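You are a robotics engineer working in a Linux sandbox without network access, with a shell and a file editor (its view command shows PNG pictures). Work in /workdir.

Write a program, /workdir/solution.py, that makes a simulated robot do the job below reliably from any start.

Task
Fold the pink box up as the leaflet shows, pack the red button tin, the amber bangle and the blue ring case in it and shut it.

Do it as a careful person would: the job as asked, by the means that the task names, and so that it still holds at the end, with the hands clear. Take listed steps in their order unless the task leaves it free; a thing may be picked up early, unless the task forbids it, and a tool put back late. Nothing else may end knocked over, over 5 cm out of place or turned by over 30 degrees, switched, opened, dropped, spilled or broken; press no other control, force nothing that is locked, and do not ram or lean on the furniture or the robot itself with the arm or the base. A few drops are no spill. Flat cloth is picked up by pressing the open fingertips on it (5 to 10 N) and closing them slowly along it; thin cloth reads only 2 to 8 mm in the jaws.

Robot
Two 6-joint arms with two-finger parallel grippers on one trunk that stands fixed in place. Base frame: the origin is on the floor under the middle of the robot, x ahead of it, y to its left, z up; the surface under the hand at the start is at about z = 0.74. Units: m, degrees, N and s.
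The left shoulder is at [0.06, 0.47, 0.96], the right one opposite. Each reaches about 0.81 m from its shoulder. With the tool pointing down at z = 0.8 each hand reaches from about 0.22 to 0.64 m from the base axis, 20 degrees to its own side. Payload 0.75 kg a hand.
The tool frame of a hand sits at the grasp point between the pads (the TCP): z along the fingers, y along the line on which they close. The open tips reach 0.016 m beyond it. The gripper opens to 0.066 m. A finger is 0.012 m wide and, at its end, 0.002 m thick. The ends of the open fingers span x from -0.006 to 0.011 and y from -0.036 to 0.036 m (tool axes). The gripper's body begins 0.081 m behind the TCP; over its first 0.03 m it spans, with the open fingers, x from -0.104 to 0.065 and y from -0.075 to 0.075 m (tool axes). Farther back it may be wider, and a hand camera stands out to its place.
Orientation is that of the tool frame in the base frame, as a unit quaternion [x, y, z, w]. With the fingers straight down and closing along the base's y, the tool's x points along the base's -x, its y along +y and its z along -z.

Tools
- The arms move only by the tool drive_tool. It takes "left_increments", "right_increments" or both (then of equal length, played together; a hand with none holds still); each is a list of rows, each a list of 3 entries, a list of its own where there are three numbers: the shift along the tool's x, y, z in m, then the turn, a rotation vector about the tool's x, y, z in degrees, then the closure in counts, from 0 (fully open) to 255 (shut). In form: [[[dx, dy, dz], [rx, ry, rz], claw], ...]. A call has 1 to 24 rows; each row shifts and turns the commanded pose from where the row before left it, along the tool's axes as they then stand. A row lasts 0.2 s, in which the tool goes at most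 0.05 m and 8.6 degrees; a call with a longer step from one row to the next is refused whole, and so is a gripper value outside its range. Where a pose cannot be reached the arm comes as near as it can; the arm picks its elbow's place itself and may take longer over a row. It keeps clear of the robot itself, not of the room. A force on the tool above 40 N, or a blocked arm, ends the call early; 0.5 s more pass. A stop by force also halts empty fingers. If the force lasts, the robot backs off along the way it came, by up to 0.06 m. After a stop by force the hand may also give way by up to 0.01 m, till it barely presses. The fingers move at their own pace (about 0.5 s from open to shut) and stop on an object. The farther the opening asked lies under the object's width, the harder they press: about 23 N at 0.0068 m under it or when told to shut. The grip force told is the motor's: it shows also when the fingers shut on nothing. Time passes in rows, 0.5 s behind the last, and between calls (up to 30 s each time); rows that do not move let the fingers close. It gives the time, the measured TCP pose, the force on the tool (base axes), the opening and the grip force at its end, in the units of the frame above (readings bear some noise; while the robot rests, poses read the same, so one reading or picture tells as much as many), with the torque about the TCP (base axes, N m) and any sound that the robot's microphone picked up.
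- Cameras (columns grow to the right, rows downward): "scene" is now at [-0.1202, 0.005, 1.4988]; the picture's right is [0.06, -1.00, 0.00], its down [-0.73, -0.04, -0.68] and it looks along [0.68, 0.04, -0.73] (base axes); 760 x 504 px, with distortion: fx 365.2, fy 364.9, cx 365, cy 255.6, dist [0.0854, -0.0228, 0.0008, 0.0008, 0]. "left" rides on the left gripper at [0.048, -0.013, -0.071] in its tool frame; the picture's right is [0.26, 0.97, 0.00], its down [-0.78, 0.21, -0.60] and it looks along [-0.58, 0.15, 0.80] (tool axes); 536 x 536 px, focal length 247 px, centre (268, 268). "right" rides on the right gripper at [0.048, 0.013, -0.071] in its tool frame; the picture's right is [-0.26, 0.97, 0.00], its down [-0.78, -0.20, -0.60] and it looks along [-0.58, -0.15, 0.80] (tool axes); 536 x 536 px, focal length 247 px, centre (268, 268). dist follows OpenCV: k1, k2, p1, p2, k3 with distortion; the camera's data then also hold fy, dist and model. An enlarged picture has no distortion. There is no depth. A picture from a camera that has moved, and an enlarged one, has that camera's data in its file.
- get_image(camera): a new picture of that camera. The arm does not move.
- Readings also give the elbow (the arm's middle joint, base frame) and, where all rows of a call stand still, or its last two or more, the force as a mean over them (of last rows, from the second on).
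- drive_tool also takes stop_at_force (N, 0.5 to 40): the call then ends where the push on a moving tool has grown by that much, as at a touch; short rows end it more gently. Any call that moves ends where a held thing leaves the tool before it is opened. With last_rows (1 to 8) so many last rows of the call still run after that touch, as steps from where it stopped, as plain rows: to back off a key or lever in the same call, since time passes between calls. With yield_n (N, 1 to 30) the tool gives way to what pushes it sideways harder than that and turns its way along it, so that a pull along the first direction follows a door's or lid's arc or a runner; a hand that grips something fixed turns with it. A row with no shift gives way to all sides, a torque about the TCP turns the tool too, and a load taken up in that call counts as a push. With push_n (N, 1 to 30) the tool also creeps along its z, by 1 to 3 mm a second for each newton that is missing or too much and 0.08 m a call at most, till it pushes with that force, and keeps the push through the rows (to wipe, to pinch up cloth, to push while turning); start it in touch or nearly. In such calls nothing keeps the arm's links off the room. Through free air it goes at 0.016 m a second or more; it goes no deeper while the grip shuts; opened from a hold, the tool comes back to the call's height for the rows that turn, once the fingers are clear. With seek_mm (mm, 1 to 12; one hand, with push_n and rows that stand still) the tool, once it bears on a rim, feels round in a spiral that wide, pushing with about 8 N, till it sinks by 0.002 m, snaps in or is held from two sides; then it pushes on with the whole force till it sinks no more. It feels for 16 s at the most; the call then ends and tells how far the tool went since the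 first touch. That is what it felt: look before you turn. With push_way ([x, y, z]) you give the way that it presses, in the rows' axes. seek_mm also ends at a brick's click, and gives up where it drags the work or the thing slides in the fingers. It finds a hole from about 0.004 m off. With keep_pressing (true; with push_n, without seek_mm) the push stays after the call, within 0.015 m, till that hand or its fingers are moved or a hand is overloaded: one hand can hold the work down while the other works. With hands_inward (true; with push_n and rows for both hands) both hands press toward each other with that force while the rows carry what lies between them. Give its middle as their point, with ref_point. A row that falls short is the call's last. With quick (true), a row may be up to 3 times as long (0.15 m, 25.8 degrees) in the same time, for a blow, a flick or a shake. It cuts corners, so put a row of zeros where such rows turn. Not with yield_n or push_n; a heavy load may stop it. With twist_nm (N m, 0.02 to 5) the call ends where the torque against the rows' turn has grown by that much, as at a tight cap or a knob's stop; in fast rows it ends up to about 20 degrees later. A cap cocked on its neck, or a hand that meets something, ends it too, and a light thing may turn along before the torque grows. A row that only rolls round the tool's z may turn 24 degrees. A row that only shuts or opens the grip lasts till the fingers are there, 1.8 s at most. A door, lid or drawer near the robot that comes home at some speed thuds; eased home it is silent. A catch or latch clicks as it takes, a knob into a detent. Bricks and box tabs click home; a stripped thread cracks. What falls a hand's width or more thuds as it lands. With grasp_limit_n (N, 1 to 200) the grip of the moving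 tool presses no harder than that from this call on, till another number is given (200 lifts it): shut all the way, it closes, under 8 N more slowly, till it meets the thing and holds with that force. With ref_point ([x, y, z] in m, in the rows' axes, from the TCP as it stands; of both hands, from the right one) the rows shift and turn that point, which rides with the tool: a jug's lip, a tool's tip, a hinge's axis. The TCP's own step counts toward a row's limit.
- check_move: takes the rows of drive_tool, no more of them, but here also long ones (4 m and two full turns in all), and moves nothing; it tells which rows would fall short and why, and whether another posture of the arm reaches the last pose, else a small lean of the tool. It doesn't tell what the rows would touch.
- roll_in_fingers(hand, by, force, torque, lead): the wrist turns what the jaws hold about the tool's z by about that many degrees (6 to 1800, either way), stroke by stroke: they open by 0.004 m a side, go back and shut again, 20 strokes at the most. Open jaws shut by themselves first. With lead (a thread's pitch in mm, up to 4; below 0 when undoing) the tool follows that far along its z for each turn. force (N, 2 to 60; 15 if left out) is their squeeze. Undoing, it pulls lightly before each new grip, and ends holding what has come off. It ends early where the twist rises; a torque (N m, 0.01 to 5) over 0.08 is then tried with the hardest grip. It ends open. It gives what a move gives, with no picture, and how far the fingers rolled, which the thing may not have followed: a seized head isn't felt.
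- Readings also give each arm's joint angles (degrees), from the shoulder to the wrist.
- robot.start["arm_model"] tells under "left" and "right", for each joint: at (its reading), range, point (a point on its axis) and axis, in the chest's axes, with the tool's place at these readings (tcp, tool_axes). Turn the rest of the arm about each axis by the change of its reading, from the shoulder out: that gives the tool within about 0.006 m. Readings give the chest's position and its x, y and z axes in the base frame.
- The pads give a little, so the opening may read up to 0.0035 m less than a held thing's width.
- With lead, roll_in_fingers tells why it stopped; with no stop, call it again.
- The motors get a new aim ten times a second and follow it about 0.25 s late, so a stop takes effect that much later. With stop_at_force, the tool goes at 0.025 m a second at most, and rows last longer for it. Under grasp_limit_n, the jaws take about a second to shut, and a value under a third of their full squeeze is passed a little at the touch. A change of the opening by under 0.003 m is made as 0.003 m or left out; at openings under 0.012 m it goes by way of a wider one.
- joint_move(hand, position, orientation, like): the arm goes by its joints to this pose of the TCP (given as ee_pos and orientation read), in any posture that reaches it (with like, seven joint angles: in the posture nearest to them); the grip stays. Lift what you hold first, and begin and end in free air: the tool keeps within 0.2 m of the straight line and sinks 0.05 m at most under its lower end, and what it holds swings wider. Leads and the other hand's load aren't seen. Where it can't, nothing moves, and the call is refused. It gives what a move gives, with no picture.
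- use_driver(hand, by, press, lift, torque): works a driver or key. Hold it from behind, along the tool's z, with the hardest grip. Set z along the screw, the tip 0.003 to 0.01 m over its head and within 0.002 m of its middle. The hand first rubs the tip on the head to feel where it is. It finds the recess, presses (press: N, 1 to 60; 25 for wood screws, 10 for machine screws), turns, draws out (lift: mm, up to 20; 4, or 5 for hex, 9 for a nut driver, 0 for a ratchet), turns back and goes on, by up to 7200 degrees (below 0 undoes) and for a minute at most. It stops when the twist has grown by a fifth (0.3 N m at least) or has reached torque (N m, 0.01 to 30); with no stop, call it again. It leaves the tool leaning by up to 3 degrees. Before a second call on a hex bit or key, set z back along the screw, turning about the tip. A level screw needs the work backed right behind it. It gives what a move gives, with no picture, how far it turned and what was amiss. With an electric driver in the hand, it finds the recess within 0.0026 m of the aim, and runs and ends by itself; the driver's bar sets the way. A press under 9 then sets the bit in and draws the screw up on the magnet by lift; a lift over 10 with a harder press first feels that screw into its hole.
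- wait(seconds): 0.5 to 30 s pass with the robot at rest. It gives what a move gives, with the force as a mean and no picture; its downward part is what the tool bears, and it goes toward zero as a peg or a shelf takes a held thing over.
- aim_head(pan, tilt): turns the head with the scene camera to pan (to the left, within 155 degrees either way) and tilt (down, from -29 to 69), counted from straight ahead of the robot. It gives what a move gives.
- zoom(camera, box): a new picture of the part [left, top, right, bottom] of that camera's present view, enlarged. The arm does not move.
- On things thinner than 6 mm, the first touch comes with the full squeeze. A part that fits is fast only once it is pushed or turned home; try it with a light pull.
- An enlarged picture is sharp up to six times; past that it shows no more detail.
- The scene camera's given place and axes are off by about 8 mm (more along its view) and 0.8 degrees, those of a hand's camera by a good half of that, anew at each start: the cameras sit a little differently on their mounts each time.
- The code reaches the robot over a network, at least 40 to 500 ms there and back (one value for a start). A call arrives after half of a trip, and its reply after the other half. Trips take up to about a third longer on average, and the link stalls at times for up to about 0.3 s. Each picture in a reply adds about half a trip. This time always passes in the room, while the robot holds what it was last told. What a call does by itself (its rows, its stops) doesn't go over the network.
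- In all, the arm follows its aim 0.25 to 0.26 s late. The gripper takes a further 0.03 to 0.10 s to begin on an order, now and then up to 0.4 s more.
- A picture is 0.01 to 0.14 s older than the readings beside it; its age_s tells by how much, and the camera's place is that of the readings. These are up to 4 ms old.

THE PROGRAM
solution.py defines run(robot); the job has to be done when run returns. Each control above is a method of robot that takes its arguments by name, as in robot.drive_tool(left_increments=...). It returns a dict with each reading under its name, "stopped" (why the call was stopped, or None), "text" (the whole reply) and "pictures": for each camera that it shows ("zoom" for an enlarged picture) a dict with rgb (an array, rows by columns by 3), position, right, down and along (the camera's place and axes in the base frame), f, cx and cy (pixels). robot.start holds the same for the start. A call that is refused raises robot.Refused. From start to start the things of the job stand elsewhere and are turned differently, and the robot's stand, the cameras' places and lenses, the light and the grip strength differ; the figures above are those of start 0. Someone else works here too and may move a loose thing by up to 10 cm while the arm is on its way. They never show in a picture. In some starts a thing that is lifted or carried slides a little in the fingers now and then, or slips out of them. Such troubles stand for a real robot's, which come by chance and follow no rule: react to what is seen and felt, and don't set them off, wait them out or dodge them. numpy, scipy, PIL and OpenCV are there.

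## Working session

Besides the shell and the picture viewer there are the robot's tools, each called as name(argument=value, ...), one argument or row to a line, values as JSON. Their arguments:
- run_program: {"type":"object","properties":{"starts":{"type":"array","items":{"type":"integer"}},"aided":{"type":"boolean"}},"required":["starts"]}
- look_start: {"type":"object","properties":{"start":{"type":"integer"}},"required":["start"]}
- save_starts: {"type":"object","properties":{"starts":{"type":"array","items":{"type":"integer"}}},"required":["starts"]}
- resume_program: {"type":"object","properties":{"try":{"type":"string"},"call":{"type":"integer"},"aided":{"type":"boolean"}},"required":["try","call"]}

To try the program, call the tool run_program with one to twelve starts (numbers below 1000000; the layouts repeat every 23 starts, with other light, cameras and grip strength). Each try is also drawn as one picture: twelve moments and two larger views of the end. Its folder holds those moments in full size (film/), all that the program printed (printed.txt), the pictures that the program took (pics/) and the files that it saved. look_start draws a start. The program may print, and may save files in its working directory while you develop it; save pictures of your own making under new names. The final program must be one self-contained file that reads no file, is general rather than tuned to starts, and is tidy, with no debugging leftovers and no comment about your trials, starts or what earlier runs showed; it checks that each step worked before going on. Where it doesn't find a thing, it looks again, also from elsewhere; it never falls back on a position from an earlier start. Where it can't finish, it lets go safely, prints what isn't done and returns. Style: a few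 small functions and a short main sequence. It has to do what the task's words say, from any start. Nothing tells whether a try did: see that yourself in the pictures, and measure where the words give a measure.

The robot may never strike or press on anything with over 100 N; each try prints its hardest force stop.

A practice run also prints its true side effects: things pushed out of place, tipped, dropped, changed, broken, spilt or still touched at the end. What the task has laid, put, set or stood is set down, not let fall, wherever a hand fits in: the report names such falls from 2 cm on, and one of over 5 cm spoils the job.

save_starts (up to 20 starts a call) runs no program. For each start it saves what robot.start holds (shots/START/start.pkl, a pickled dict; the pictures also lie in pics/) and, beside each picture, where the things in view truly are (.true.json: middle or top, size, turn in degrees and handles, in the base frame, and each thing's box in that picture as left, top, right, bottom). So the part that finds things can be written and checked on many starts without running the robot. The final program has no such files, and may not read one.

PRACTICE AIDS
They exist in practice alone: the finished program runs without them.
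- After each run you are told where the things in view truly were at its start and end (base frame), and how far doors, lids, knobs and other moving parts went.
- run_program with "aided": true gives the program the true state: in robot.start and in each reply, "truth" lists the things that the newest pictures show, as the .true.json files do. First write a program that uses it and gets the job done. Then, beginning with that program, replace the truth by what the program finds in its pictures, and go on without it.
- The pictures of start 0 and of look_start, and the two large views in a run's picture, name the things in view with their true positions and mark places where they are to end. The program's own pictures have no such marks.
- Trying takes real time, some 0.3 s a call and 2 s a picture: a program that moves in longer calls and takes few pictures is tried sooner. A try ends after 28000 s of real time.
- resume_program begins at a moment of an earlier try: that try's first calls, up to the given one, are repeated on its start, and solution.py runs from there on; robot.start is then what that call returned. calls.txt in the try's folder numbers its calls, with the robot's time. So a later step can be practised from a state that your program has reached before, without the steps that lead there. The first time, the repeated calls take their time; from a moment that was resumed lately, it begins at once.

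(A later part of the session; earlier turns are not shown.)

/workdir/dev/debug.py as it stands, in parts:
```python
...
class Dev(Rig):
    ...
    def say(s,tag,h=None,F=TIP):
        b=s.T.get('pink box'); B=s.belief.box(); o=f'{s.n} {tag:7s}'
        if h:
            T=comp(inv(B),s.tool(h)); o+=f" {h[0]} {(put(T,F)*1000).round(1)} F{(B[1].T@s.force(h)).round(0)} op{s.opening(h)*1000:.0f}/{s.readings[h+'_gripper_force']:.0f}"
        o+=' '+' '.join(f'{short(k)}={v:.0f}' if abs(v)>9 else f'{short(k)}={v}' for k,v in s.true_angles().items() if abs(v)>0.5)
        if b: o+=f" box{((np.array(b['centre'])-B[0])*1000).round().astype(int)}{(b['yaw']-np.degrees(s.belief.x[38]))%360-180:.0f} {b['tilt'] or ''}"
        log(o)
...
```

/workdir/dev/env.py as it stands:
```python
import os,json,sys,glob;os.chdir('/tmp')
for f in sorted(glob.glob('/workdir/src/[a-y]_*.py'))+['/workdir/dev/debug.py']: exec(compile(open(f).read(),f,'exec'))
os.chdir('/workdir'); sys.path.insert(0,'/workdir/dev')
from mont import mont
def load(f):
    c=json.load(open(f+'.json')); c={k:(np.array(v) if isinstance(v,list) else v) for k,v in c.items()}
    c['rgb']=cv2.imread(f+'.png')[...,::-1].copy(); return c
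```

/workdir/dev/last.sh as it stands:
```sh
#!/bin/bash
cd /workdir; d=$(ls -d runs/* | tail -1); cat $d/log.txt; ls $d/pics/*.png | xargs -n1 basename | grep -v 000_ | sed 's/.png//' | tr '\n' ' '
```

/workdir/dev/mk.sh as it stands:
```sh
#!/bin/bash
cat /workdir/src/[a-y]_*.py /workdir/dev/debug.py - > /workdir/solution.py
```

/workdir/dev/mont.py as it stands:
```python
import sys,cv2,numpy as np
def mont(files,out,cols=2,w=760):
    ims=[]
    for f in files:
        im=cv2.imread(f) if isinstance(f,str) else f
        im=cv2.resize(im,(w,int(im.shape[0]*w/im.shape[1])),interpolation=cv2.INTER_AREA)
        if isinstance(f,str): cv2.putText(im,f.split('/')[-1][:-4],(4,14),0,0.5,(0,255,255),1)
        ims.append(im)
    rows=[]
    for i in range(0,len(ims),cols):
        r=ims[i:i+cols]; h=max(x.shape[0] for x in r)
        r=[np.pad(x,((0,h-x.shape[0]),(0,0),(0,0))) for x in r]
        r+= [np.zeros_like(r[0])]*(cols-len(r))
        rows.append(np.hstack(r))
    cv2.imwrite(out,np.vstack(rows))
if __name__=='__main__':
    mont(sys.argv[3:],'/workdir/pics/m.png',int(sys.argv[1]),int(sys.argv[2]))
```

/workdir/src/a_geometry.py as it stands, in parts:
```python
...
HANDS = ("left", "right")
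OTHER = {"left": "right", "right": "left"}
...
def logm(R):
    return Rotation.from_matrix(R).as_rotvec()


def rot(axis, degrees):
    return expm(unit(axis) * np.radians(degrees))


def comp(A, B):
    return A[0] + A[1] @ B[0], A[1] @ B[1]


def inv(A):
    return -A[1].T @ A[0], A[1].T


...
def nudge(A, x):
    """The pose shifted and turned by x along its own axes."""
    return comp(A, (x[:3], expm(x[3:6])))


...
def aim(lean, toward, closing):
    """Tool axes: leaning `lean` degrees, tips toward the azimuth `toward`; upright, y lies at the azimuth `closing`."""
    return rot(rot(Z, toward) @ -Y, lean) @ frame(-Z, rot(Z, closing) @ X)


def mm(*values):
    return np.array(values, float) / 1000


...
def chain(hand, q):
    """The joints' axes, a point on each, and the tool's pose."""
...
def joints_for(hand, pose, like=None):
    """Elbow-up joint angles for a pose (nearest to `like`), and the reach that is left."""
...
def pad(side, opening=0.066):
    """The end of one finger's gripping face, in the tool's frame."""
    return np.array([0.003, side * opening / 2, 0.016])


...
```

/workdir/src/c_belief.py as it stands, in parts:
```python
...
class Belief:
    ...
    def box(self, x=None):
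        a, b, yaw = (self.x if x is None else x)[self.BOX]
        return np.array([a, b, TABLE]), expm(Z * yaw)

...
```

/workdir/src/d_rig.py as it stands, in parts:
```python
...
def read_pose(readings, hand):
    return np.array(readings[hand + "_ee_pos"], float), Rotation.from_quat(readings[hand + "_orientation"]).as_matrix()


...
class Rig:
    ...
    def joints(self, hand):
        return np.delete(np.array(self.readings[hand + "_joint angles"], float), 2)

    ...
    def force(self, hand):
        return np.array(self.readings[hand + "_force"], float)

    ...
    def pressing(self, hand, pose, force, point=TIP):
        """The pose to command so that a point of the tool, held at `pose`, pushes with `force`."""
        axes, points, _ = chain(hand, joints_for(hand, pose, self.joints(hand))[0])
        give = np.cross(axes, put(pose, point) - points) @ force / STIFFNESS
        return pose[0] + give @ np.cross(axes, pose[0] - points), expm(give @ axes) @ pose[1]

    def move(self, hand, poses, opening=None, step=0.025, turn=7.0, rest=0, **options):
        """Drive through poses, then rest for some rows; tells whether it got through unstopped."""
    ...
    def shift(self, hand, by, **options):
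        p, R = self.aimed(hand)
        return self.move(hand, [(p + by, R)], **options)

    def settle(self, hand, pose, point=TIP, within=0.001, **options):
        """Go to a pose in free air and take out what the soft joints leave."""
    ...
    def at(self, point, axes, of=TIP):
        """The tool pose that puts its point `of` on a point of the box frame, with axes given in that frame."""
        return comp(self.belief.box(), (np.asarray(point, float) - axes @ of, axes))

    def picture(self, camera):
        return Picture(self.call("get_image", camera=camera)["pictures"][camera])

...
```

View /workdir/pics/leaf.png

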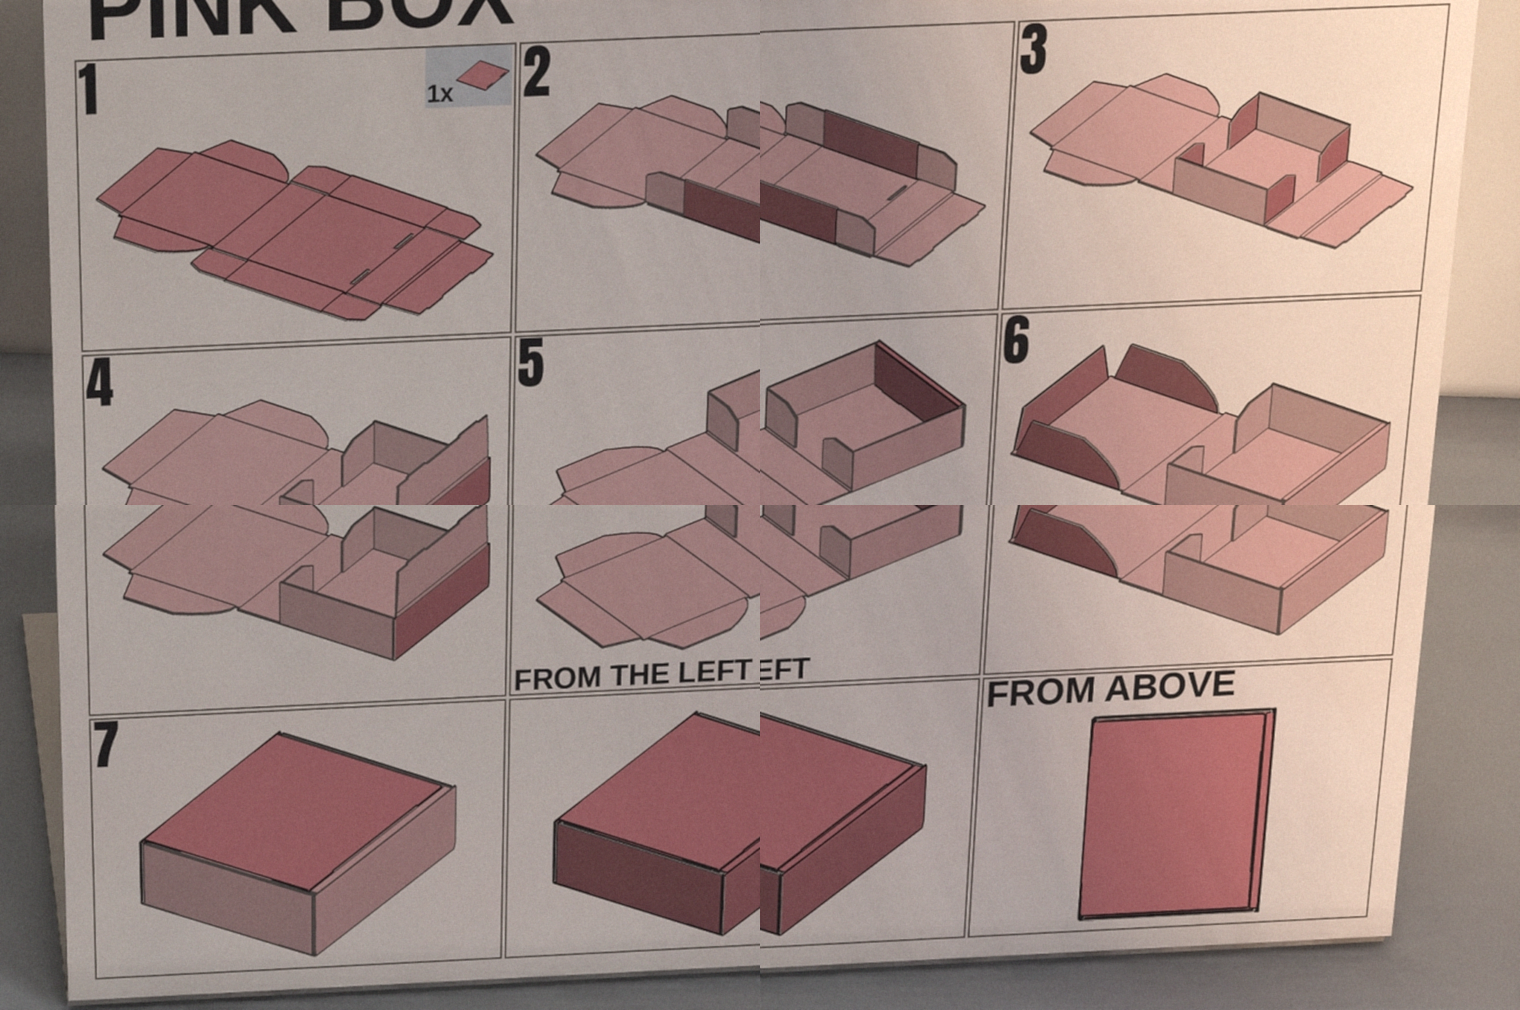

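View /workdir/runs/013_start5/film/08_56s.png

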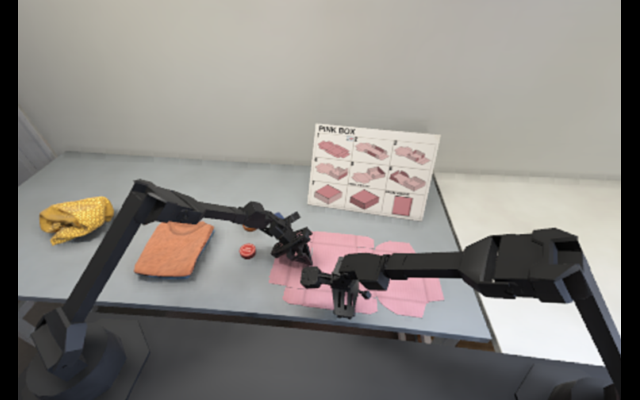

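```bash
cd /workdir && cp runs/013_start5/state_held.pkl dev/state.pkl && dev/mk.sh <<'E'
def main(g):
    h='right'; F=pad(1); R=aim(6,0,180); B=g.belief.box()[1]; v=55
    g.move(h,[g.at(mm(-145,v,50),R,F)]); g.settle(h,g.at(mm(-142,v,5),R,F),F); g.say('over',h,F)
    g.move(h,[g.pressing(h,g.at(mm(-142,v,0),R,F),-4*Z,F)],rest=1); g.say('down',h,F)
    g.move(h,[g.pressing(h,g.at(mm(-138,v,0),R,F),-3*Z+9*B[:,0],F)],rest=2); g.say('push',h,F)
    for a in (0,3,6,10,15,20,30,40,50,60,70,80,90):
        d=rot(Y,a)@-X
        g.move(h,[g.pressing(h,g.at(mm(-86.3,v,0)+0.052*d,R,F),-(9 if a<25 else 4 if a<45 else 0)*B@d+1*Z,F)],rest=1); g.say(f'a{a}',h,F)
    g.picture(h)
    g.shift(h,B@mm(-30,0,10),rest=2); g.say('off',h,F)
E
```

```text
(no output)
```

resume_program(
  try="013_start5",
  call=21,
  aided=true,
)

```text
start 5: the program ran to its end; ended at 78 s after 22 calls; force stops 0; side effects: flat box is still touched; picture: runs/014_start5/film.png
truly, at the start (base frame, m): pink box middle [0.416, -0.016, 0.741], turned 178.0 degrees; red button tin middle [0.443, 0.259, 0.749], turned -97.0 degrees; pink box inside top [0.416, -0.017, 0.742], turned 178.0 degrees; amber bangle middle [0.56, 0.279, 0.749], turned -93.0 degrees; blue ring case middle [0.59, 0.191, 0.752], turned 130.0 degrees; pink box right side middle [0.303, -0.012, 0.741], turned to -0.0 degrees (shut 90.0, open 0.0); pink box right back ear middle [0.3, -0.114, 0.741], turned to 0.0 degrees (shut 90.0, open 0.0); pink box inner wall middle [0.421, 0.144, 0.741], turned to -0.0 degrees (shut 90.0, open 0.0); small folded orange t-shirt middle [0.44, 0.485, 0.771], turned -89.0 degrees; pink box wall top middle [0.42, 0.115, 0.741], turned to -0.0 degrees (shut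 90.0, open 0.0); pink box right front ear middle [0.307, 0.09, 0.741], turned to -0.0 degrees (shut 90.0, open 0.0); pink box back wall middle [0.412, -0.118, 0.741], turned to -0.0 degrees (shut 90.0, open 0.0); pink box right lid wing middle [0.307, -0.215, 0.741], turned to 0.0 degrees (shut 90.0, open 0.0); small folded blue t-shirt middle [0.443, 0.489, 0.75], turned -91.0 degrees; pink box front wall middle [0.419, 0.086, 0.741], turned to -0.0 degrees (shut 90.0, open 0.0); pink box lid middle [0.409, -0.215, 0.741], turned to 0.0 degrees (shut 90.0, open 0.0)
truly, at the end (base frame, m): pink box middle [0.425, -0.014, 0.741], turned 178.0 degrees; red button tin middle [0.443, 0.259, 0.749], turned -97.0 degrees; pink box inside top [0.425, -0.015, 0.742], turned 178.0 degrees; amber bangle middle [0.56, 0.279, 0.749], turned -93.0 degrees; blue ring case middle [0.59, 0.191, 0.752], turned 130.0 degrees; pink box front wall middle [0.428, 0.088, 0.741], turned to 0.0 degrees (shut 90.0, open 0.0); pink box wall top middle [0.429, 0.117, 0.741], turned to -0.0 degrees (shut 90.0, open 0.0); pink box right front ear middle [0.315, 0.091, 0.742], turned to 0.0 degrees (shut 90.0, open 0.0); pink box inner wall middle [0.429, 0.146, 0.741], turned to -0.0 degrees (shut 90.0, open 0.0); pink box right side middle [0.312, -0.011, 0.742], turned to 1.0 degrees (shut 90.0, open 0.0); pink box left front ear middle [0.54, 0.085, 0.741], turned to 0.0 degrees (shut 90.0, open 0.0); pink box left side middle [0.538, -0.017, 0.741], turned to 0.0 degrees (shut 90.0, open 0.0); pink box right back ear middle [0.31, -0.112, 0.742], turned to 0.0 degrees (shut 90.0, open 0.0); pink box back wall middle [0.422, -0.116, 0.741], turned to -0.0 degrees (shut 90.0, open 0.0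); pink box left back ear middle [0.534, -0.118, 0.741], turned to 0.0 degrees (shut 90.0, open 0.0); pink box right lid wing middle [0.317, -0.214, 0.741], turned to 0.0 degrees (shut 90.0, open 0.0)
truly, parts that move: pink box right side turns from 90 (shut) to 0 (open) degrees: -0 at the start, -0 to 3.3 on the way, 1 at the end; pink box right back ear turns from 90 (shut) to 0 (open) degrees: 0 at the start, 0 to 0 on the way, 0 at the end; pink box inner wall turns from 90 (shut) to 0 (open) degrees: -0 at the start, -0 to -0 on the way, -0 at the end; pink box wall top turns from 90 (shut) to 0 (open) degrees: -0 at the start, -0 to -0 on the way, -0 at the end; pink box right front ear turns from 90 (shut) to 0 (open) degrees: -0 at the start, -0 to -0 on the way, 0 at the end; pink box back wall turns from 90 (shut) to 0 (open) degrees: -0 at the start, -0 to -0 on the way, -0 at the end; pink box right lid wing turns from 90 (shut) to 0 (open) degrees: 0 at the start, 0 to 0 on the way, 0 at the end; pink box front wall turns from 90 (shut) to 0 (open) degrees: -0 at the start, -0 to -0 on the way, 0 at the end
```

```bash
cd /workdir && dev/last.sh
```

```text
26 over    r [-143.2   52.3    1. ] F[-1. -3.  1.] op66/0  box[-3  2  1]0 
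27 down    r [-143.2   51.9   -1.3] F[-3. -7.  3.] op66/0  box[-3  2  1]0 
28 push    r [-130.    53.9   -1.3] F[-12.  -7.   2.] op66/1  box[4 4 1]0 
29 a0      r [-129.6   54.2   -1. ] F[-10.  -5.   0.] op66/1  box[4 4 1]0 
30 a3      r [-129.2   54.6   -0.4] F[-11.  -5.  -0.] op66/0 near=0.9 box[5 4 1]0 
31 a6      r [-129.    54.7   -0.2] F[-9.  0. -1.] op66/0 near=1.1 box[5 4 1]0 
32 a10     r [-128.9   54.5    1.1] F[-8.  1. -0.] op66/0 near=2.6 box[5 4 1]0 
33 a15     r [-128.7   54.     1.4] F[-8.  2. -2.] op66/0 near=3.0 box[5 4 1]0 
34 a20     r [-128.4   53.     2. ] F[-6.  5. -2.] op66/0 near=3.3 box[6 4 1]0 
35 a30     r [-114.    41.3    8.3] F[-0. -0. -2.] op66/0 near=1.0 box[6 4 1]0 
36 a40     r [-111.9   42.6   14.9] F[ 1.  0. -1.] op66/0 near=1.0 box[6 4 1]0 
37 a50     r [-121.    48.5   24.6] F[ 0.  0. -2.] op66/0 near=1.0 box[6 4 1]0 
38 a60     r [-114.1   51.9   36.9] F[-1. -3. -1.] op66/0 near=1.0 box[6 4 1]0 
39 a70     r [-104.7   53.9   49.5] F[-2. -5. -0.] op66/0 near=1.0 box[6 4 1]0 
40 a80     r [-96.   55.8  55.5] F[-2. -7.  2.] op66/0 near=1.0 box[6 4 1]0 
41 a90     r [-86.9  56.1  56.2] F[-3. -6.  0.] op66/0 near=1.0 box[6 4 1]0 
43 off     r [-117.4   53.8   51. ] F[ 3.  7. -2.] op66/0 near=1.0 box[6 4 1]0 
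== mark end call 43 t 78.2
054_right 
```

```bash
cd /workdir && dev/mk.sh <<'E'
def main(g):
    rng=np.random.default_rng(1); D=[]
    for h,s in (('right',-1),('left',1)):
        o=OTHER[h]; g.move(o,[(np.array([0.28,-0.42*s,1.02]),aim(0,0,90))])
        for i in range(16):
            while 1:
                T=np.array([rng.uniform(.28,.46),s*rng.uniform(-.08,.3),rng.uniform(.84,.9)]),aim(rng.uniform(0,30),s*rng.uniform(-150,0),90+rng.uniform(-70,70))
                q,l=joints_for(h,T,g.joints(h))
                if l>0.015 and q[4]>25: break
            for k in range(6):
                if k: T=nudge(T,np.r_[rng.normal(0,.008,3),rng.normal(0,.03,3)])
                qc=[]
                g.move(h,[T],rest=2); r=g.readings
                D.append((h,k,g.command[h],read_pose(r,h),g.joints(h),g.force(h),np.array(r[h+'_moment'])))
    pickle.dump(D,open('D.pkl','wb'))
E
```

```text
(no output)
```

run_program(
  starts=[5,4],
  aided=true,
)

```text
start 5: the program ran to its end; ended at 346 s after 194 calls; force stops 0; side effects: none; picture: runs/015_start5/film.png
truly, at the start (base frame, m): pink box middle [0.416, -0.016, 0.741], turned 178.0 degrees; red button tin middle [0.443, 0.259, 0.749], turned -97.0 degrees; pink box inside top [0.416, -0.017, 0.742], turned 178.0 degrees; amber bangle middle [0.56, 0.279, 0.749], turned -93.0 degrees; blue ring case middle [0.59, 0.191, 0.752], turned 130.0 degrees; pink box right side middle [0.303, -0.012, 0.741], turned to -0.0 degrees (shut 90.0, open 0.0); pink box right back ear middle [0.3, -0.114, 0.741], turned to 0.0 degrees (shut 90.0, open 0.0); pink box inner wall middle [0.421, 0.144, 0.741], turned to -0.0 degrees (shut 90.0, open 0.0); small folded orange t-shirt middle [0.44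, 0.485, 0.771], turned -89.0 degrees; pink box wall top middle [0.42, 0.115, 0.741], turned to -0.0 degrees (shut 90.0, open 0.0); pink box right front ear middle [0.307, 0.09, 0.741], turned to -0.0 degrees (shut 90.0, open 0.0); pink box back wall middle [0.412, -0.118, 0.741], turned to -0.0 degrees (shut 90.0, open 0.0); pink box right lid wing middle [0.307, -0.215, 0.741], turned to 0.0 degrees (shut 90.0, open 0.0); small folded blue t-shirt middle [0.443, 0.489, 0.75], turned -91.0 degrees; pink box front wall middle [0.419, 0.086, 0.741], turned to -0.0 degrees (shut 90.0, open 0.0); pink box lid middle [0.409, -0.215, 0.741], turned to 0.0 degrees (shut 90.0, open 0.0)
truly, at the end (base frame, m): pink box middle [0.416, -0.016, 0.741], turned 178.0 degrees; red button tin middle [0.443, 0.259, 0.749], turned -97.0 degrees; pink box inside top [0.416, -0.017, 0.742], turned 178.0 degrees; amber bangle middle [0.56, 0.279, 0.749], turned -93.0 degrees; blue ring case middle [0.59, 0.191, 0.752], turned 130.0 degrees; pink box wall top middle [0.42, 0.115, 0.741], turned to -0.0 degrees (shut 90.0, open 0.0); pink box inner wall middle [0.421, 0.144, 0.741], turned to -0.0 degrees (shut 90.0, open 0.0); pink box front wall middle [0.419, 0.086, 0.741], turned to -0.0 degrees (shut 90.0, open 0.0); pink box right front ear middle [0.307, 0.09, 0.741], turned to -0.0 degrees (shut 90.0, open 0.0); pink box right side middle [0.303, -0.012, 0.741], turned to -0.0 degrees (shut 90.0, open 0.0); pink box left front ear middle [0.531, 0.083, 0.741], turned to -0.0 degrees (shut 90.0, open 0.0); pink box left side middle [0.528, -0.019, 0.741], turned to -0.0 degrees (shut 90.0, open 0.0); pink box back wall middle [0.412, -0.118, 0.741], turned to -0.0 degrees (shut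 90.0, open 0.0); pink box right back ear middle [0.3, -0.114, 0.741], turned to 0.0 degrees (shut 90.0, open 0.0); pink box lid flap middle [0.406, -0.308, 0.741], turned to 0.0 degrees (shut 90.0, open 0.0); pink box left back ear middle [0.525, -0.121, 0.741], turned to 0.0 degrees (shut 90.0, open 0.0)
truly, parts that move: pink box right side turns from 90 (shut) to 0 (open) degrees: -0 at the start, -0 to -0 on the way, -0 at the end; pink box right back ear turns from 90 (shut) to 0 (open) degrees: 0 at the start, 0 to 0 on the way, 0 at the end; pink box inner wall turns from 90 (shut) to 0 (open) degrees: -0 at the start, -0 to -0 on the way, -0 at the end; pink box wall top turns from 90 (shut) to 0 (open) degrees: -0 at the start, -0 to -0 on the way, -0 at the end; pink box right front ear turns from 90 (shut) to 0 (open) degrees: -0 at the start, -0 to -0 on the way, -0 at the end; pink box back wall turns from 90 (shut) to 0 (open) degrees: -0 at the start, -0 to -0 on the way, -0 at the end; pink box right lid wing turns from 90 (shut) to 0 (open) degrees: 0 at the start, 0 to 0 on the way, 0 at the end; pink box front wall turns from 90 (shut) to 0 (open) degrees: -0 at the start, -0 to -0 on the way, -0 at the end

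start 4: the program ran to its end; ended at 328 s after 194 calls; force stops 0; side effects: none; picture: runs/015_start4/film.png
truly, at the start (base frame, m): pink box middle [0.416, -0.112, 0.741], turned -175.0 degrees; red button tin middle [0.416, 0.146, 0.749], turned -9.0 degrees; pink box inside top [0.416, -0.114, 0.742], turned -175.0 degrees; amber bangle middle [0.574, 0.064, 0.749], turned 152.0 degrees; blue ring case middle [0.323, 0.212, 0.752], turned -4.0 degrees; pink box right side middle [0.304, -0.122, 0.741], turned to -0.0 degrees (shut 90.0, open 0.0); pink box right back ear middle [0.313, -0.223, 0.741], turned to 0.0 degrees (shut 90.0, open 0.0); pink box back wall middle [0.425, -0.214, 0.741], turned to -0.0 degrees (shut 90.0, open 0.0); pink box right front ear middle [0.295, -0.02, 0.741], turned to -0.0 degrees (shut 90.0, open 0.0); pink box inner wall middle [0.402, 0.047, 0.741], turned to -0.0 degrees (shut 90.0, open 0.0); pink box right lid wing middle [0.331, -0.323, 0.741], turned to 0.0 degrees (shut 90.0, open 0.0); pink box wall top middle [0.405, 0.018, 0.741], turned to -0.0 degrees (shut 90.0, open 0.0); pink box front wall middle [0.407, -0.011, 0.741], turned to -0.0 degrees (shut 90.0, open 0.0); pink box lid middle [0.433, -0.311, 0.741], turned to 0.0 degrees (shut 90.0, open 0.0); pink box left side middle [0.528, -0.103, 0.741], turned to -0.0 degrees (shut 90.0, open 0.0); pink box left back ear middle [0.537, -0.204, 0.741], turned to 0.0 degrees (shut 90.0, open 0.0)
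truly, at the end (base frame, m): pink box middle [0.416, -0.112, 0.741], turned -175.0 degrees; red button tin middle [0.416, 0.146, 0.749], turned -9.0 degrees; pink box inside top [0.416, -0.114, 0.742], turned -175.0 degrees; amber bangle middle [0.574, 0.064, 0.749], turned 152.0 degrees; blue ring case middle [0.323, 0.212, 0.752], turned -4.0 degrees; pink box inner wall middle [0.402, 0.047, 0.741], turned to -0.0 degrees (shut 90.0, open 0.0); pink box wall top middle [0.405, 0.018, 0.741], turned to -0.0 degrees (shut 90.0, open 0.0); pink box front wall middle [0.407, -0.011, 0.741], turned to -0.0 degrees (shut 90.0, open 0.0); pink box right front ear middle [0.295, -0.02, 0.741], turned to -0.0 degrees (shut 90.0, open 0.0); pink box left front ear middle [0.519, -0.001, 0.741], turned to -0.0 degrees (shut 90.0, open 0.0); pink box right side middle [0.304, -0.122, 0.741], turned to -0.0 degrees (shut 90.0, open 0.0); pink box right lid wing middle [0.331, -0.323, 0.741], turned to 0.0 degrees (shut 90.0, open 0.0); pink box left side middle [0.528, -0.103, 0.741], turned to -0.0 degrees (shut 90.0, open 0.0); pink box lid flap middle [0.441, -0.404, 0.741], turned to 0.0 degrees (shut 90.0, open 0.0); small folded orange t-shirt middle [0.39, 0.435, 0.771], turned -89.0 degrees; pink box lid middle [0.433, -0.311, 0.741], turned to 0.0 degrees (shut 90.0, open 0.0)
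truly, parts that move: pink box right side turns from 90 (shut) to 0 (open) degrees: -0 at the start, -0 to -0 on the way, -0 at the end; pink box right back ear turns from 90 (shut) to 0 (open) degrees: 0 at the start, 0 to 0 on the way, 0 at the end; pink box back wall turns from 90 (shut) to 0 (open) degrees: -0 at the start, -0 to -0 on the way, -0 at the end; pink box right front ear turns from 90 (shut) to 0 (open) degrees: -0 at the start, -0 to -0 on the way, -0 at the end; pink box inner wall turns from 90 (shut) to 0 (open) degrees: -0 at the start, -0 to -0 on the way, -0 at the end; pink box right lid wing turns from 90 (shut) to 0 (open) degrees: 0 at the start, 0 to 0 on the way, 0 at the end; pink box wall top turns from 90 (shut) to 0 (open) degrees: -0 at the start, -0 to -0 on the way, -0 at the end; pink box front wall turns from 90 (shut) to 0 (open) degrees: -0 at the start, -0 to -0 on the way, -0 at the end
```

```bash
cd /workdir && cat > dev/t6.py <<'E'
exec(open('/workdir/dev/env.py').read())
import matplotlib
E
cat > dev/t6.py <<'E'
exec(open('/workdir/dev/env.py').read())
for run_ in ('015_start5','015_start4'):
  D=pickle.load(open(f'runs/{run_}/D.pkl','rb'))
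  for hand in HANDS:
    R=[];last=None
    for h,k,C,M,q,F,Mo in D:
        if h!=hand: continue
        qm=joints_for(h,M,q)[0]; qc=joints_for(h,C,q)[0]
        ax,pt,T=chain(h,q); tau=np.cross(ax,T[0]-pt)@F+ax@Mo
        # gravity levers
        g=lambda p:(np.cross(ax,p-pt)@-Z)
        R.append(np.r_[qc-qm,tau,(qm-last) if last is not None else np.zeros(6),g(pt[2]),g(pt[4]),g(T[0]-0.1*T[1][:,2]),qm-q]); last=qm
    R=np.array(R); print(run_,hand,'ik-vs-read',R[:,36:].std(0).round(2))
    for j in range(6):
        dq,tau,mv=R[:,j],R[:,6+j],R[:,12+j]
        lev=[R[:,18+j],R[:,24+j],R[:,30+j]] if j==1 else [R[:,24+j],R[:,30+j]] if j==2 else [R[:,30+j]] if j==4 else []
        A=np.c_[np.degrees(-tau),np.ones(len(R)),*lev]; c=np.linalg.lstsq(A,dq,rcond=None)[0]
        up,dn=mv>0.2,mv<-0.2
        print(j+1,f'K={1/c[0]:.0f} sag',c[1:].round(2),f'res {np.std(A@c-dq):.3f} | up {dq[up].mean():.2f}±{dq[up].std():.2f} dn {dq[dn].mean():.2f}±{dq[dn].std():.2f} | tau up {tau[up].mean():.2f}±{tau[up].std():.2f} dn {tau[dn].mean():.2f}±{tau[dn].std():.2f}')
E
python3 dev/t6.py
```

```text
015_start5 left ik-vs-read [0.04 0.05 0.07 0.08 0.09 0.09]
1 K=1358 sag [0.01] res 0.135 | up 0.09±0.09 dn -0.07±0.12 | tau up 0.00±0.28 dn 0.14±0.30
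2 K=88 sag [-0.55 -3.1  10.95 -8.69] res 0.662 | up 0.35±0.16 dn -1.08±0.39 | tau up 0.05±0.32 dn 0.23±0.28
3 K=144 sag [-2.14 10.23 -1.53] res 0.208 | up 0.47±0.22 dn -0.25±0.19 | tau up -0.87±0.28 dn 0.82±0.32
4 K=117 sag [0.37] res 0.354 | up 0.53±0.33 dn 0.20±0.32 | tau up -0.01±0.10 dn 0.02±0.10
5 K=-356 sag [-0.18 -4.38] res 0.262 | up -0.04±0.25 dn -0.40±0.22 | tau up 0.31±0.48 dn -0.23±0.50
6 K=-15 sag [-0.25] res 0.348 | up -0.02±0.26 dn -0.48±0.32 | tau up 0.01±0.02 dn -0.01±0.03
015_start5 right ik-vs-read [0.03 0.1  0.19 0.1  0.12 0.12]
1 K=812 sag [0.84] res 0.793 | up 0.92±0.82 dn 0.97±0.80 | tau up -0.01±0.20 dn -0.08±0.37
2 K=261 sag [ -3.6  -11.43  11.72   2.01] res 0.872 | up 0.83±0.97 dn -0.24±0.72 | tau up 0.18±0.40 dn 0.23±0.28
3 K=267 sag [  4.87  -4.17 -23.66] res 1.854 | up -2.22±1.93 dn -2.68±2.12 | tau up -0.90±0.38 dn 0.92±0.41
4 K=-76 sag [-0.07] res 1.226 | up -0.33±1.15 dn 0.09±1.33 | tau up -0.03±0.09 dn -0.01±0.09
5 K=-699 sag [ 2.17 38.62] res 1.762 | up 2.24±1.91 dn 2.94±1.76 | tau up 0.20±0.61 dn -0.39±0.50
6 K=4 sag [2.23] res 2.003 | up 1.82±1.91 dn 2.63±2.11 | tau up 0.01±0.02 dn -0.01±0.02
015_start4 left ik-vs-read [0.04 0.05 0.06 0.07 0.07 0.08]
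1 K=511 sag [0.06] res 0.148 | up 0.15±0.09 dn -0.05±0.13 | tau up -0.02±0.29 dn 0.07±0.30
2 K=-171 sag [-0.86 -3.35 10.29 -7.35] res 0.631 | up 0.38±0.14 dn -0.94±0.35 | tau up 0.25±0.29 dn 0.12±0.31
3 K=136 sag [-1.26  3.09  1.73] res 0.228 | up 0.47±0.19 dn -0.45±0.20 | tau up -1.00±0.28 dn 1.05±0.32
4 K=-1306 sag [-0.26] res 0.347 | up -0.11±0.25 dn -0.45±0.37 | tau up -0.01±0.10 dn 0.00±0.10
5 K=-368 sag [-0.14 -1.93] res 0.268 | up 0.00±0.23 dn -0.30±0.26 | tau up 0.37±0.54 dn -0.23±0.55
6 K=-28 sag [0.06] res 0.344 | up 0.30±0.30 dn -0.18±0.20 | tau up 0.01±0.03 dn -0.00±0.02
015_start4 right ik-vs-read [0.04 0.04 0.06 0.11 0.07 0.11]
1 K=132 sag [0.88] res 0.803 | up 0.96±0.85 dn 1.06±0.83 | tau up 0.07±0.29 dn -0.06±0.34
2 K=81 sag [ -4.26 -16.56  15.28   2.08] res 0.928 | up 0.81±1.10 dn -0.38±0.74 | tau up 0.10±0.41 dn 0.24±0.30
3 K=1415 sag [  5.16   0.2  -28.59] res 2.059 | up -2.27±2.12 dn -2.59±2.40 | tau up -0.84±0.36 dn 0.85±0.36
4 K=-88 sag [0.5] res 1.295 | up 0.35±1.19 dn 0.69±1.43 | tau up -0.01±0.09 dn 0.00±0.09
5 K=797 sag [ 2.17 41.23] res 1.935 | up 2.30±2.04 dn 3.03±1.97 | tau up 0.19±0.58 dn -0.35±0.51
6 K=4 sag [2.03] res 2.087 | up 1.62±2.03 dn 2.41±2.09 | tau up 0.01±0.02 dn -0.01±0.03
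```

```bash
cd /workdir && cat > dev/t6.py <<'E'
exec(open('/workdir/dev/env.py').read())
np.set_printoptions(precision=1,suppress=True)
D=pickle.load(open(f'runs/015_start5/D.pkl','rb'))
last=None
for i,(h,k,C,M,q,F,Mo) in enumerate(D):
    qm=joints_for(h,M,q)[0]; qc=joints_for(h,C,q)[0]
    ax,pt,T=chain(h,q); tau=np.cross(ax,T[0]-pt)@F+ax@Mo
    if (i<96 and k==0) or 96<=i<114: print(i,h[0],(1000*(M[0]-C[0])).round(),'dq',(qc-qm),'mv',np.clip(qm-last,-9,9).round() if last is not None else '','tau',tau, round(joints_for(h,C,q)[1]*1000))
    last=qm
E
python3 dev/t6.py; cat runs/015_start5/log.txt | head
```

```text
0 r [1. 4. 5.] dq [-0.2  0.4  0.2 -0.8 -0.3  0.3] mv  tau [-0.  -0.5 -0.3  0.   0.1 -0. ] 252
6 r [-2. -0.  2.] dq [-0.1  0.6 -0.4 -0.4  0.1 -0.1] mv [ 9.  5. -9. -9. -9.  9.] tau [-0.2  0.2  1.   0.1  0.5  0. ] 167
12 r [-1.  1. -5.] dq [-0.  -0.8  0.3 -0.7  0.2  0.3] mv [-0. -3.  7. -9. -2. -9.] tau [-0.1  0.1 -0.9 -0.1 -0.5 -0. ] 213
18 r [ 0. -2.  1.] dq [ 0.1  0.5 -0.6  0.   0.4  0.3] mv [ 5.  9. -9.  9.  9.  8.] tau [-0.1  0.3  1.3 -0.1  0.8 -0.1] 100
24 r [-1. -1.  2.] dq [ 0.2  0.7 -1.1 -0.4  0.5  0. ] mv [-9.  9. -9.  9.  9. -9.] tau [ 0.4  0.1  0.7  0.   0.7 -0. ] 35
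30 r [  5. -10. -12.] dq [ 1.7 -0.4 -2.3 -0.6  4.1  3.8] mv [-9. -9.  9. -9. -9.  9.] tau [ 0.5  0.4 -0.8  0.1 -0.5 -0. ] 217
36 r [ -1. -11.  -3.] dq [ 0.3  3.7 -7.6  1.   5.6  1.4] mv [ 9.  9. -9. -5.  9.  0.] tau [ 0.   1.   1.8  0.   1.2 -0. ] 35
42 r [  2. -10.  -2.] dq [ 0.6  2.8 -5.6  0.9  3.3  3.7] mv [-9.  9. -9.  9.  9.  1.] tau [0.9 0.1 1.  0.1 1.1 0. ] 20
48 r [ -1. -14. -18.] dq [ 0.3  0.7 -5.1  1.2  4.6  1.1] mv [ 9. -9.  9. -9. -9. -9.] tau [ 0.2 -0.4 -1.8  0.1 -1.   0. ] 115
54 r [  4.  -9. -12.] dq [ 1.8 -1.  -1.8 -1.3  4.1  3.7] mv [-9. -9.  9. -9. -9.  9.] tau [-0.1 -0.1 -0.9  0.  -0.4  0. ] 225
60 r [ -1. -12.  -3.] dq [ 0.5  2.8 -6.1  0.1  4.5  3.1] mv [ 9.  9. -9.  9.  9. -9.] tau [ 0.1 -0.1  1.2 -0.   0.9 -0. ] 62
66 r [ -0. -11. -17.] dq [ 0.8 -0.3 -3.  -0.2  2.5  3.7] mv [-9. -4.  7.  9.  9. -9.] tau [-0.9  0.4 -0.6 -0.2 -0.8  0. ] 111
72 r [  6. -12. -13.] dq [ 1.8 -0.  -3.4  1.6  5.   1.3] mv [ 9. -9.  9. -9. -9.  0.] tau [ 0.1  0.2 -0.9  0.  -0.5  0. ] 253
78 r [  4. -11.  -8.] dq [ 1.7  0.6 -2.6 -0.2  3.7  3.8] mv [-9.  6. -9.  9.  9.  9.] tau [ 0.   0.   1.  -0.1  0.5  0. ] 212
84 r [  2. -10.  -5.] dq [ 1.5  0.8 -2.7 -1.6  2.9  4.4] mv [ 5.  1. -8.  2. -6. -9.] tau [ 0.3  0.2  1.  -0.   0.6 -0. ] 163
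90 r [  7. -11. -12.] dq [ 2.5 -1.3 -1.5 -2.5  2.6  7.1] mv [ 4. -9.  9.  9. -5.  9.] tau [-0.1  0.2 -0.7  0.  -0.4 -0. ] 282
96 l [-1.  3.  0.] dq [ 0.1  0.3 -0.3  0.4 -0.2 -0. ] mv [ 9.  9. -9. -7. -3.  9.] tau [ 0.3 -0.1  0.8 -0.1  0.6 -0. ] 187
97 l [-1.  0.  1.] dq [-0.2  0.5 -0.6  0.1  0.5  0.1] mv [-1.  4. -8. -7.  7.  5.] tau [0.5 0.2 0.8 0.1 0.4 0. ] 155
98 l [-1.  2.  1.] dq [-0.1  0.5 -0.6  0.5  0.4 -0.6] mv [-2.  3. -6.  0.  6. -1.] tau [ 0.5 -0.   0.8  0.   0.6 -0. ] 134
99 l [-1.  2.  1.] dq [ 0.1  0.3 -0.2  0.4 -0.5 -0.1] mv [-2.  2. -1.  4. -2. -5.] tau [ 0.4 -0.1  1.  -0.1  0.8 -0. ] 132
100 l [-1.  2. -8.] dq [-0.  -0.8 -0.3  0.2  0.3 -0.1] mv [ 2. -0. -0. -3.  1.  1.] tau [-0.   0.9  0.1 -0.  -0.3  0. ] 132
101 l [-1.  2. -5.] dq [-0.  -0.3 -0.4  0.4  0.3 -0.3] mv [-2.  0. -2.  1.  3. -1.] tau [ 0.5  0.7  1.  -0.1  0.4 -0. ] 124
102 l [ 1.  1. -6.] dq [ 0.  -1.   0.3  0.4 -0.2 -0. ] mv [ 9. -9.  9. -9. -4.  5.] tau [-0.3  0.2 -1.1 -0.1 -0.7  0. ] 189
103 l [0. 1. 1.] dq [ 0.1  0.5 -0.5  0.2  0.4 -0. ] mv [-2.  2. -4.  4.  4. -7.] tau [ 0.2  0.3  1.  -0.   0.5 -0. ] 170
104 l [-1.  2.  2.] dq [-0.1  0.5 -0.3  0.4 -0.1 -0.3] mv [ 2.  3. -2. -3.  1.  2.] tau [-0.1  0.2  1.1 -0.   0.6 -0. ] 164
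105 l [-1.  1.  2.] dq [-0.3  0.4 -0.3  0.9  0.  -0.7] mv [-1.  1. -2.  1.  0. -2.] tau [-0.1 -0.1  0.9 -0.1  0.6 -0. ] 158
106 l [1. 0. 4.] dq [ 0.1  0.3  0.3  0.1 -0.5  0.4] mv [ 1. -0.  1. -2. -2.  5.] tau [ 0.  -0.7 -0.8  0.  -0.2 -0. ] 165
107 l [-2.  2.  2.] dq [-0.   0.6 -0.6  0.1 -0.1  0.2] mv [-1.  2. -1. -1. -2.  2.] tau [-0.1  0.3  1.1 -0.   0.7  0. ] 158
108 l [ 0. -0. -3.] dq [-0.2 -0.5  0.2  0.5  0.1 -0.2] mv [-9. -9.  9.  9. -4.  9.] tau [ 0.1 -0.1 -1.   0.1 -0.5 -0. ] 250
109 l [-2.  1. -5.] dq [-0.2 -0.6 -0.3  0.2  0.1  0. ] mv [-3. -2. -0. -1.  3.  2.] tau [-0.1  0.8  0.5 -0.  -0.2  0. ] 247
110 l [ 1.  0. -2.] dq [ 0.2 -0.7  0.5 -0.2 -0.4  0.6] mv [ 1. -3.  4. -0. -3.  5.] tau [-0.1 -0.  -0.9  0.  -0.5  0. ] 266
111 l [-1.  3. -5.] dq [ 0.2 -0.6 -0.4 -0.   0.1  0.3] mv [ 0. -2.  0. -0.  0.  2.] tau [ 0.   0.7  0.4 -0.  -0.1 -0. ] 262
112 l [0. 2. 1.] dq [-0.   0.6 -0.4  0.5  0.3  0.1] mv [ 0.  2. -2.  1.  1.  1.] tau [-0.   0.2  1.1 -0.1  0.5 -0. ] 252
113 l [-2.  2.  1.] dq [-0.   0.7 -0.6  0.1  0.1 -0.2] mv [ 2.  2. -1. -0.  0.  1.] tau [ 0.   0.1  0.5  0.   0.3 -0. ] 247
   TEXT 31 right hand out of reach, approached as far as the arm can: row 1 (row 1: the arm is stretched; short by 0.012 m and 2.0 degrees)
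== mark end call 194 t 345.7
```

```bash
cd /workdir && cat > dev/t6.py <<'E'
exec(open('/workdir/dev/env.py').read())
np.set_printoptions(precision=2,suppress=True)
for run_ in ('015_start5','015_start4'):
  D=pickle.load(open(f'runs/{run_}/D.pkl','rb')); S=pickle.load(open(f'shots/{run_[-1]}/start.pkl','rb'))
  for hand in ('left',):
    C0=read_pose(S,hand); DD=[d for d in D if d[0]==hand]
    def data(x):
        W=comp(nudge(C0,x),inv(C0)); R=[];last=None
        for h,k,C,M,q,F,Mo in DD:
            qm=joints_for(h,M,q)[0]; qc=joints_for(h,comp(W,C),q)[0]; ax,pt,T=chain(h,q)
            R.append(np.r_[qc-qm,(qm-last) if last is not None else np.zeros(6),np.hypot(*(pt[4]-pt[0])[:2]),k]); last=qm
        return np.array(R)
    def res(x,show=0):
        R=data(x); out=[]
        for j in range(6):
            m=abs(R[:,6+j])>0.25; s=np.sign(R[m,6+j]); L=R[m,12]-0.4
            A=np.c_[s,np.ones(len(s)),s*L,L] if j==1 else np.c_[s,np.ones(len(s))] if j==2 else s[:,None]
            c=np.linalg.lstsq(A,R[m,j],rcond=None)[0]; e=np.zeros(len(R)); e[m]=A@c-R[m,j]; out.append(e)
            if show: print(j+1,c,e[m].std().round(2))
        return np.concatenate(out)
    x=least_squares(res,np.zeros(6),x_scale=1e-3,diff_step=None).x; print(run_,x[:3]*1000,np.degrees(x[3:]),np.degrees(logm(C0[1].T@aim(0,0,90)))); res(x,1)
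E
python3 dev/t6.py
```

```text
015_start5 [ 0.04  0.15 -7.39] [ 0.46 -0.86 -0.07] [ 0.46 -0.57 -0.11]
1 [0.08] 0.1
2 [ 0.74 -1.01  1.98 -3.28] 0.14
3 [ 0.39 -0.37] 0.18
4 [0.18] 0.2
5 [0.19] 0.23
6 [0.24] 0.24
015_start4 [-0.22  0.29 -6.42] [ 0.75 -0.4  -0.12] [ 0.8  -0.57 -0.23]
1 [0.1] 0.11
2 [ 0.66 -0.83  2.22 -2.89] 0.15
3 [ 0.48 -0.34] 0.18
4 [0.17] 0.24
5 [0.17] 0.23
6 [0.23] 0.23
```

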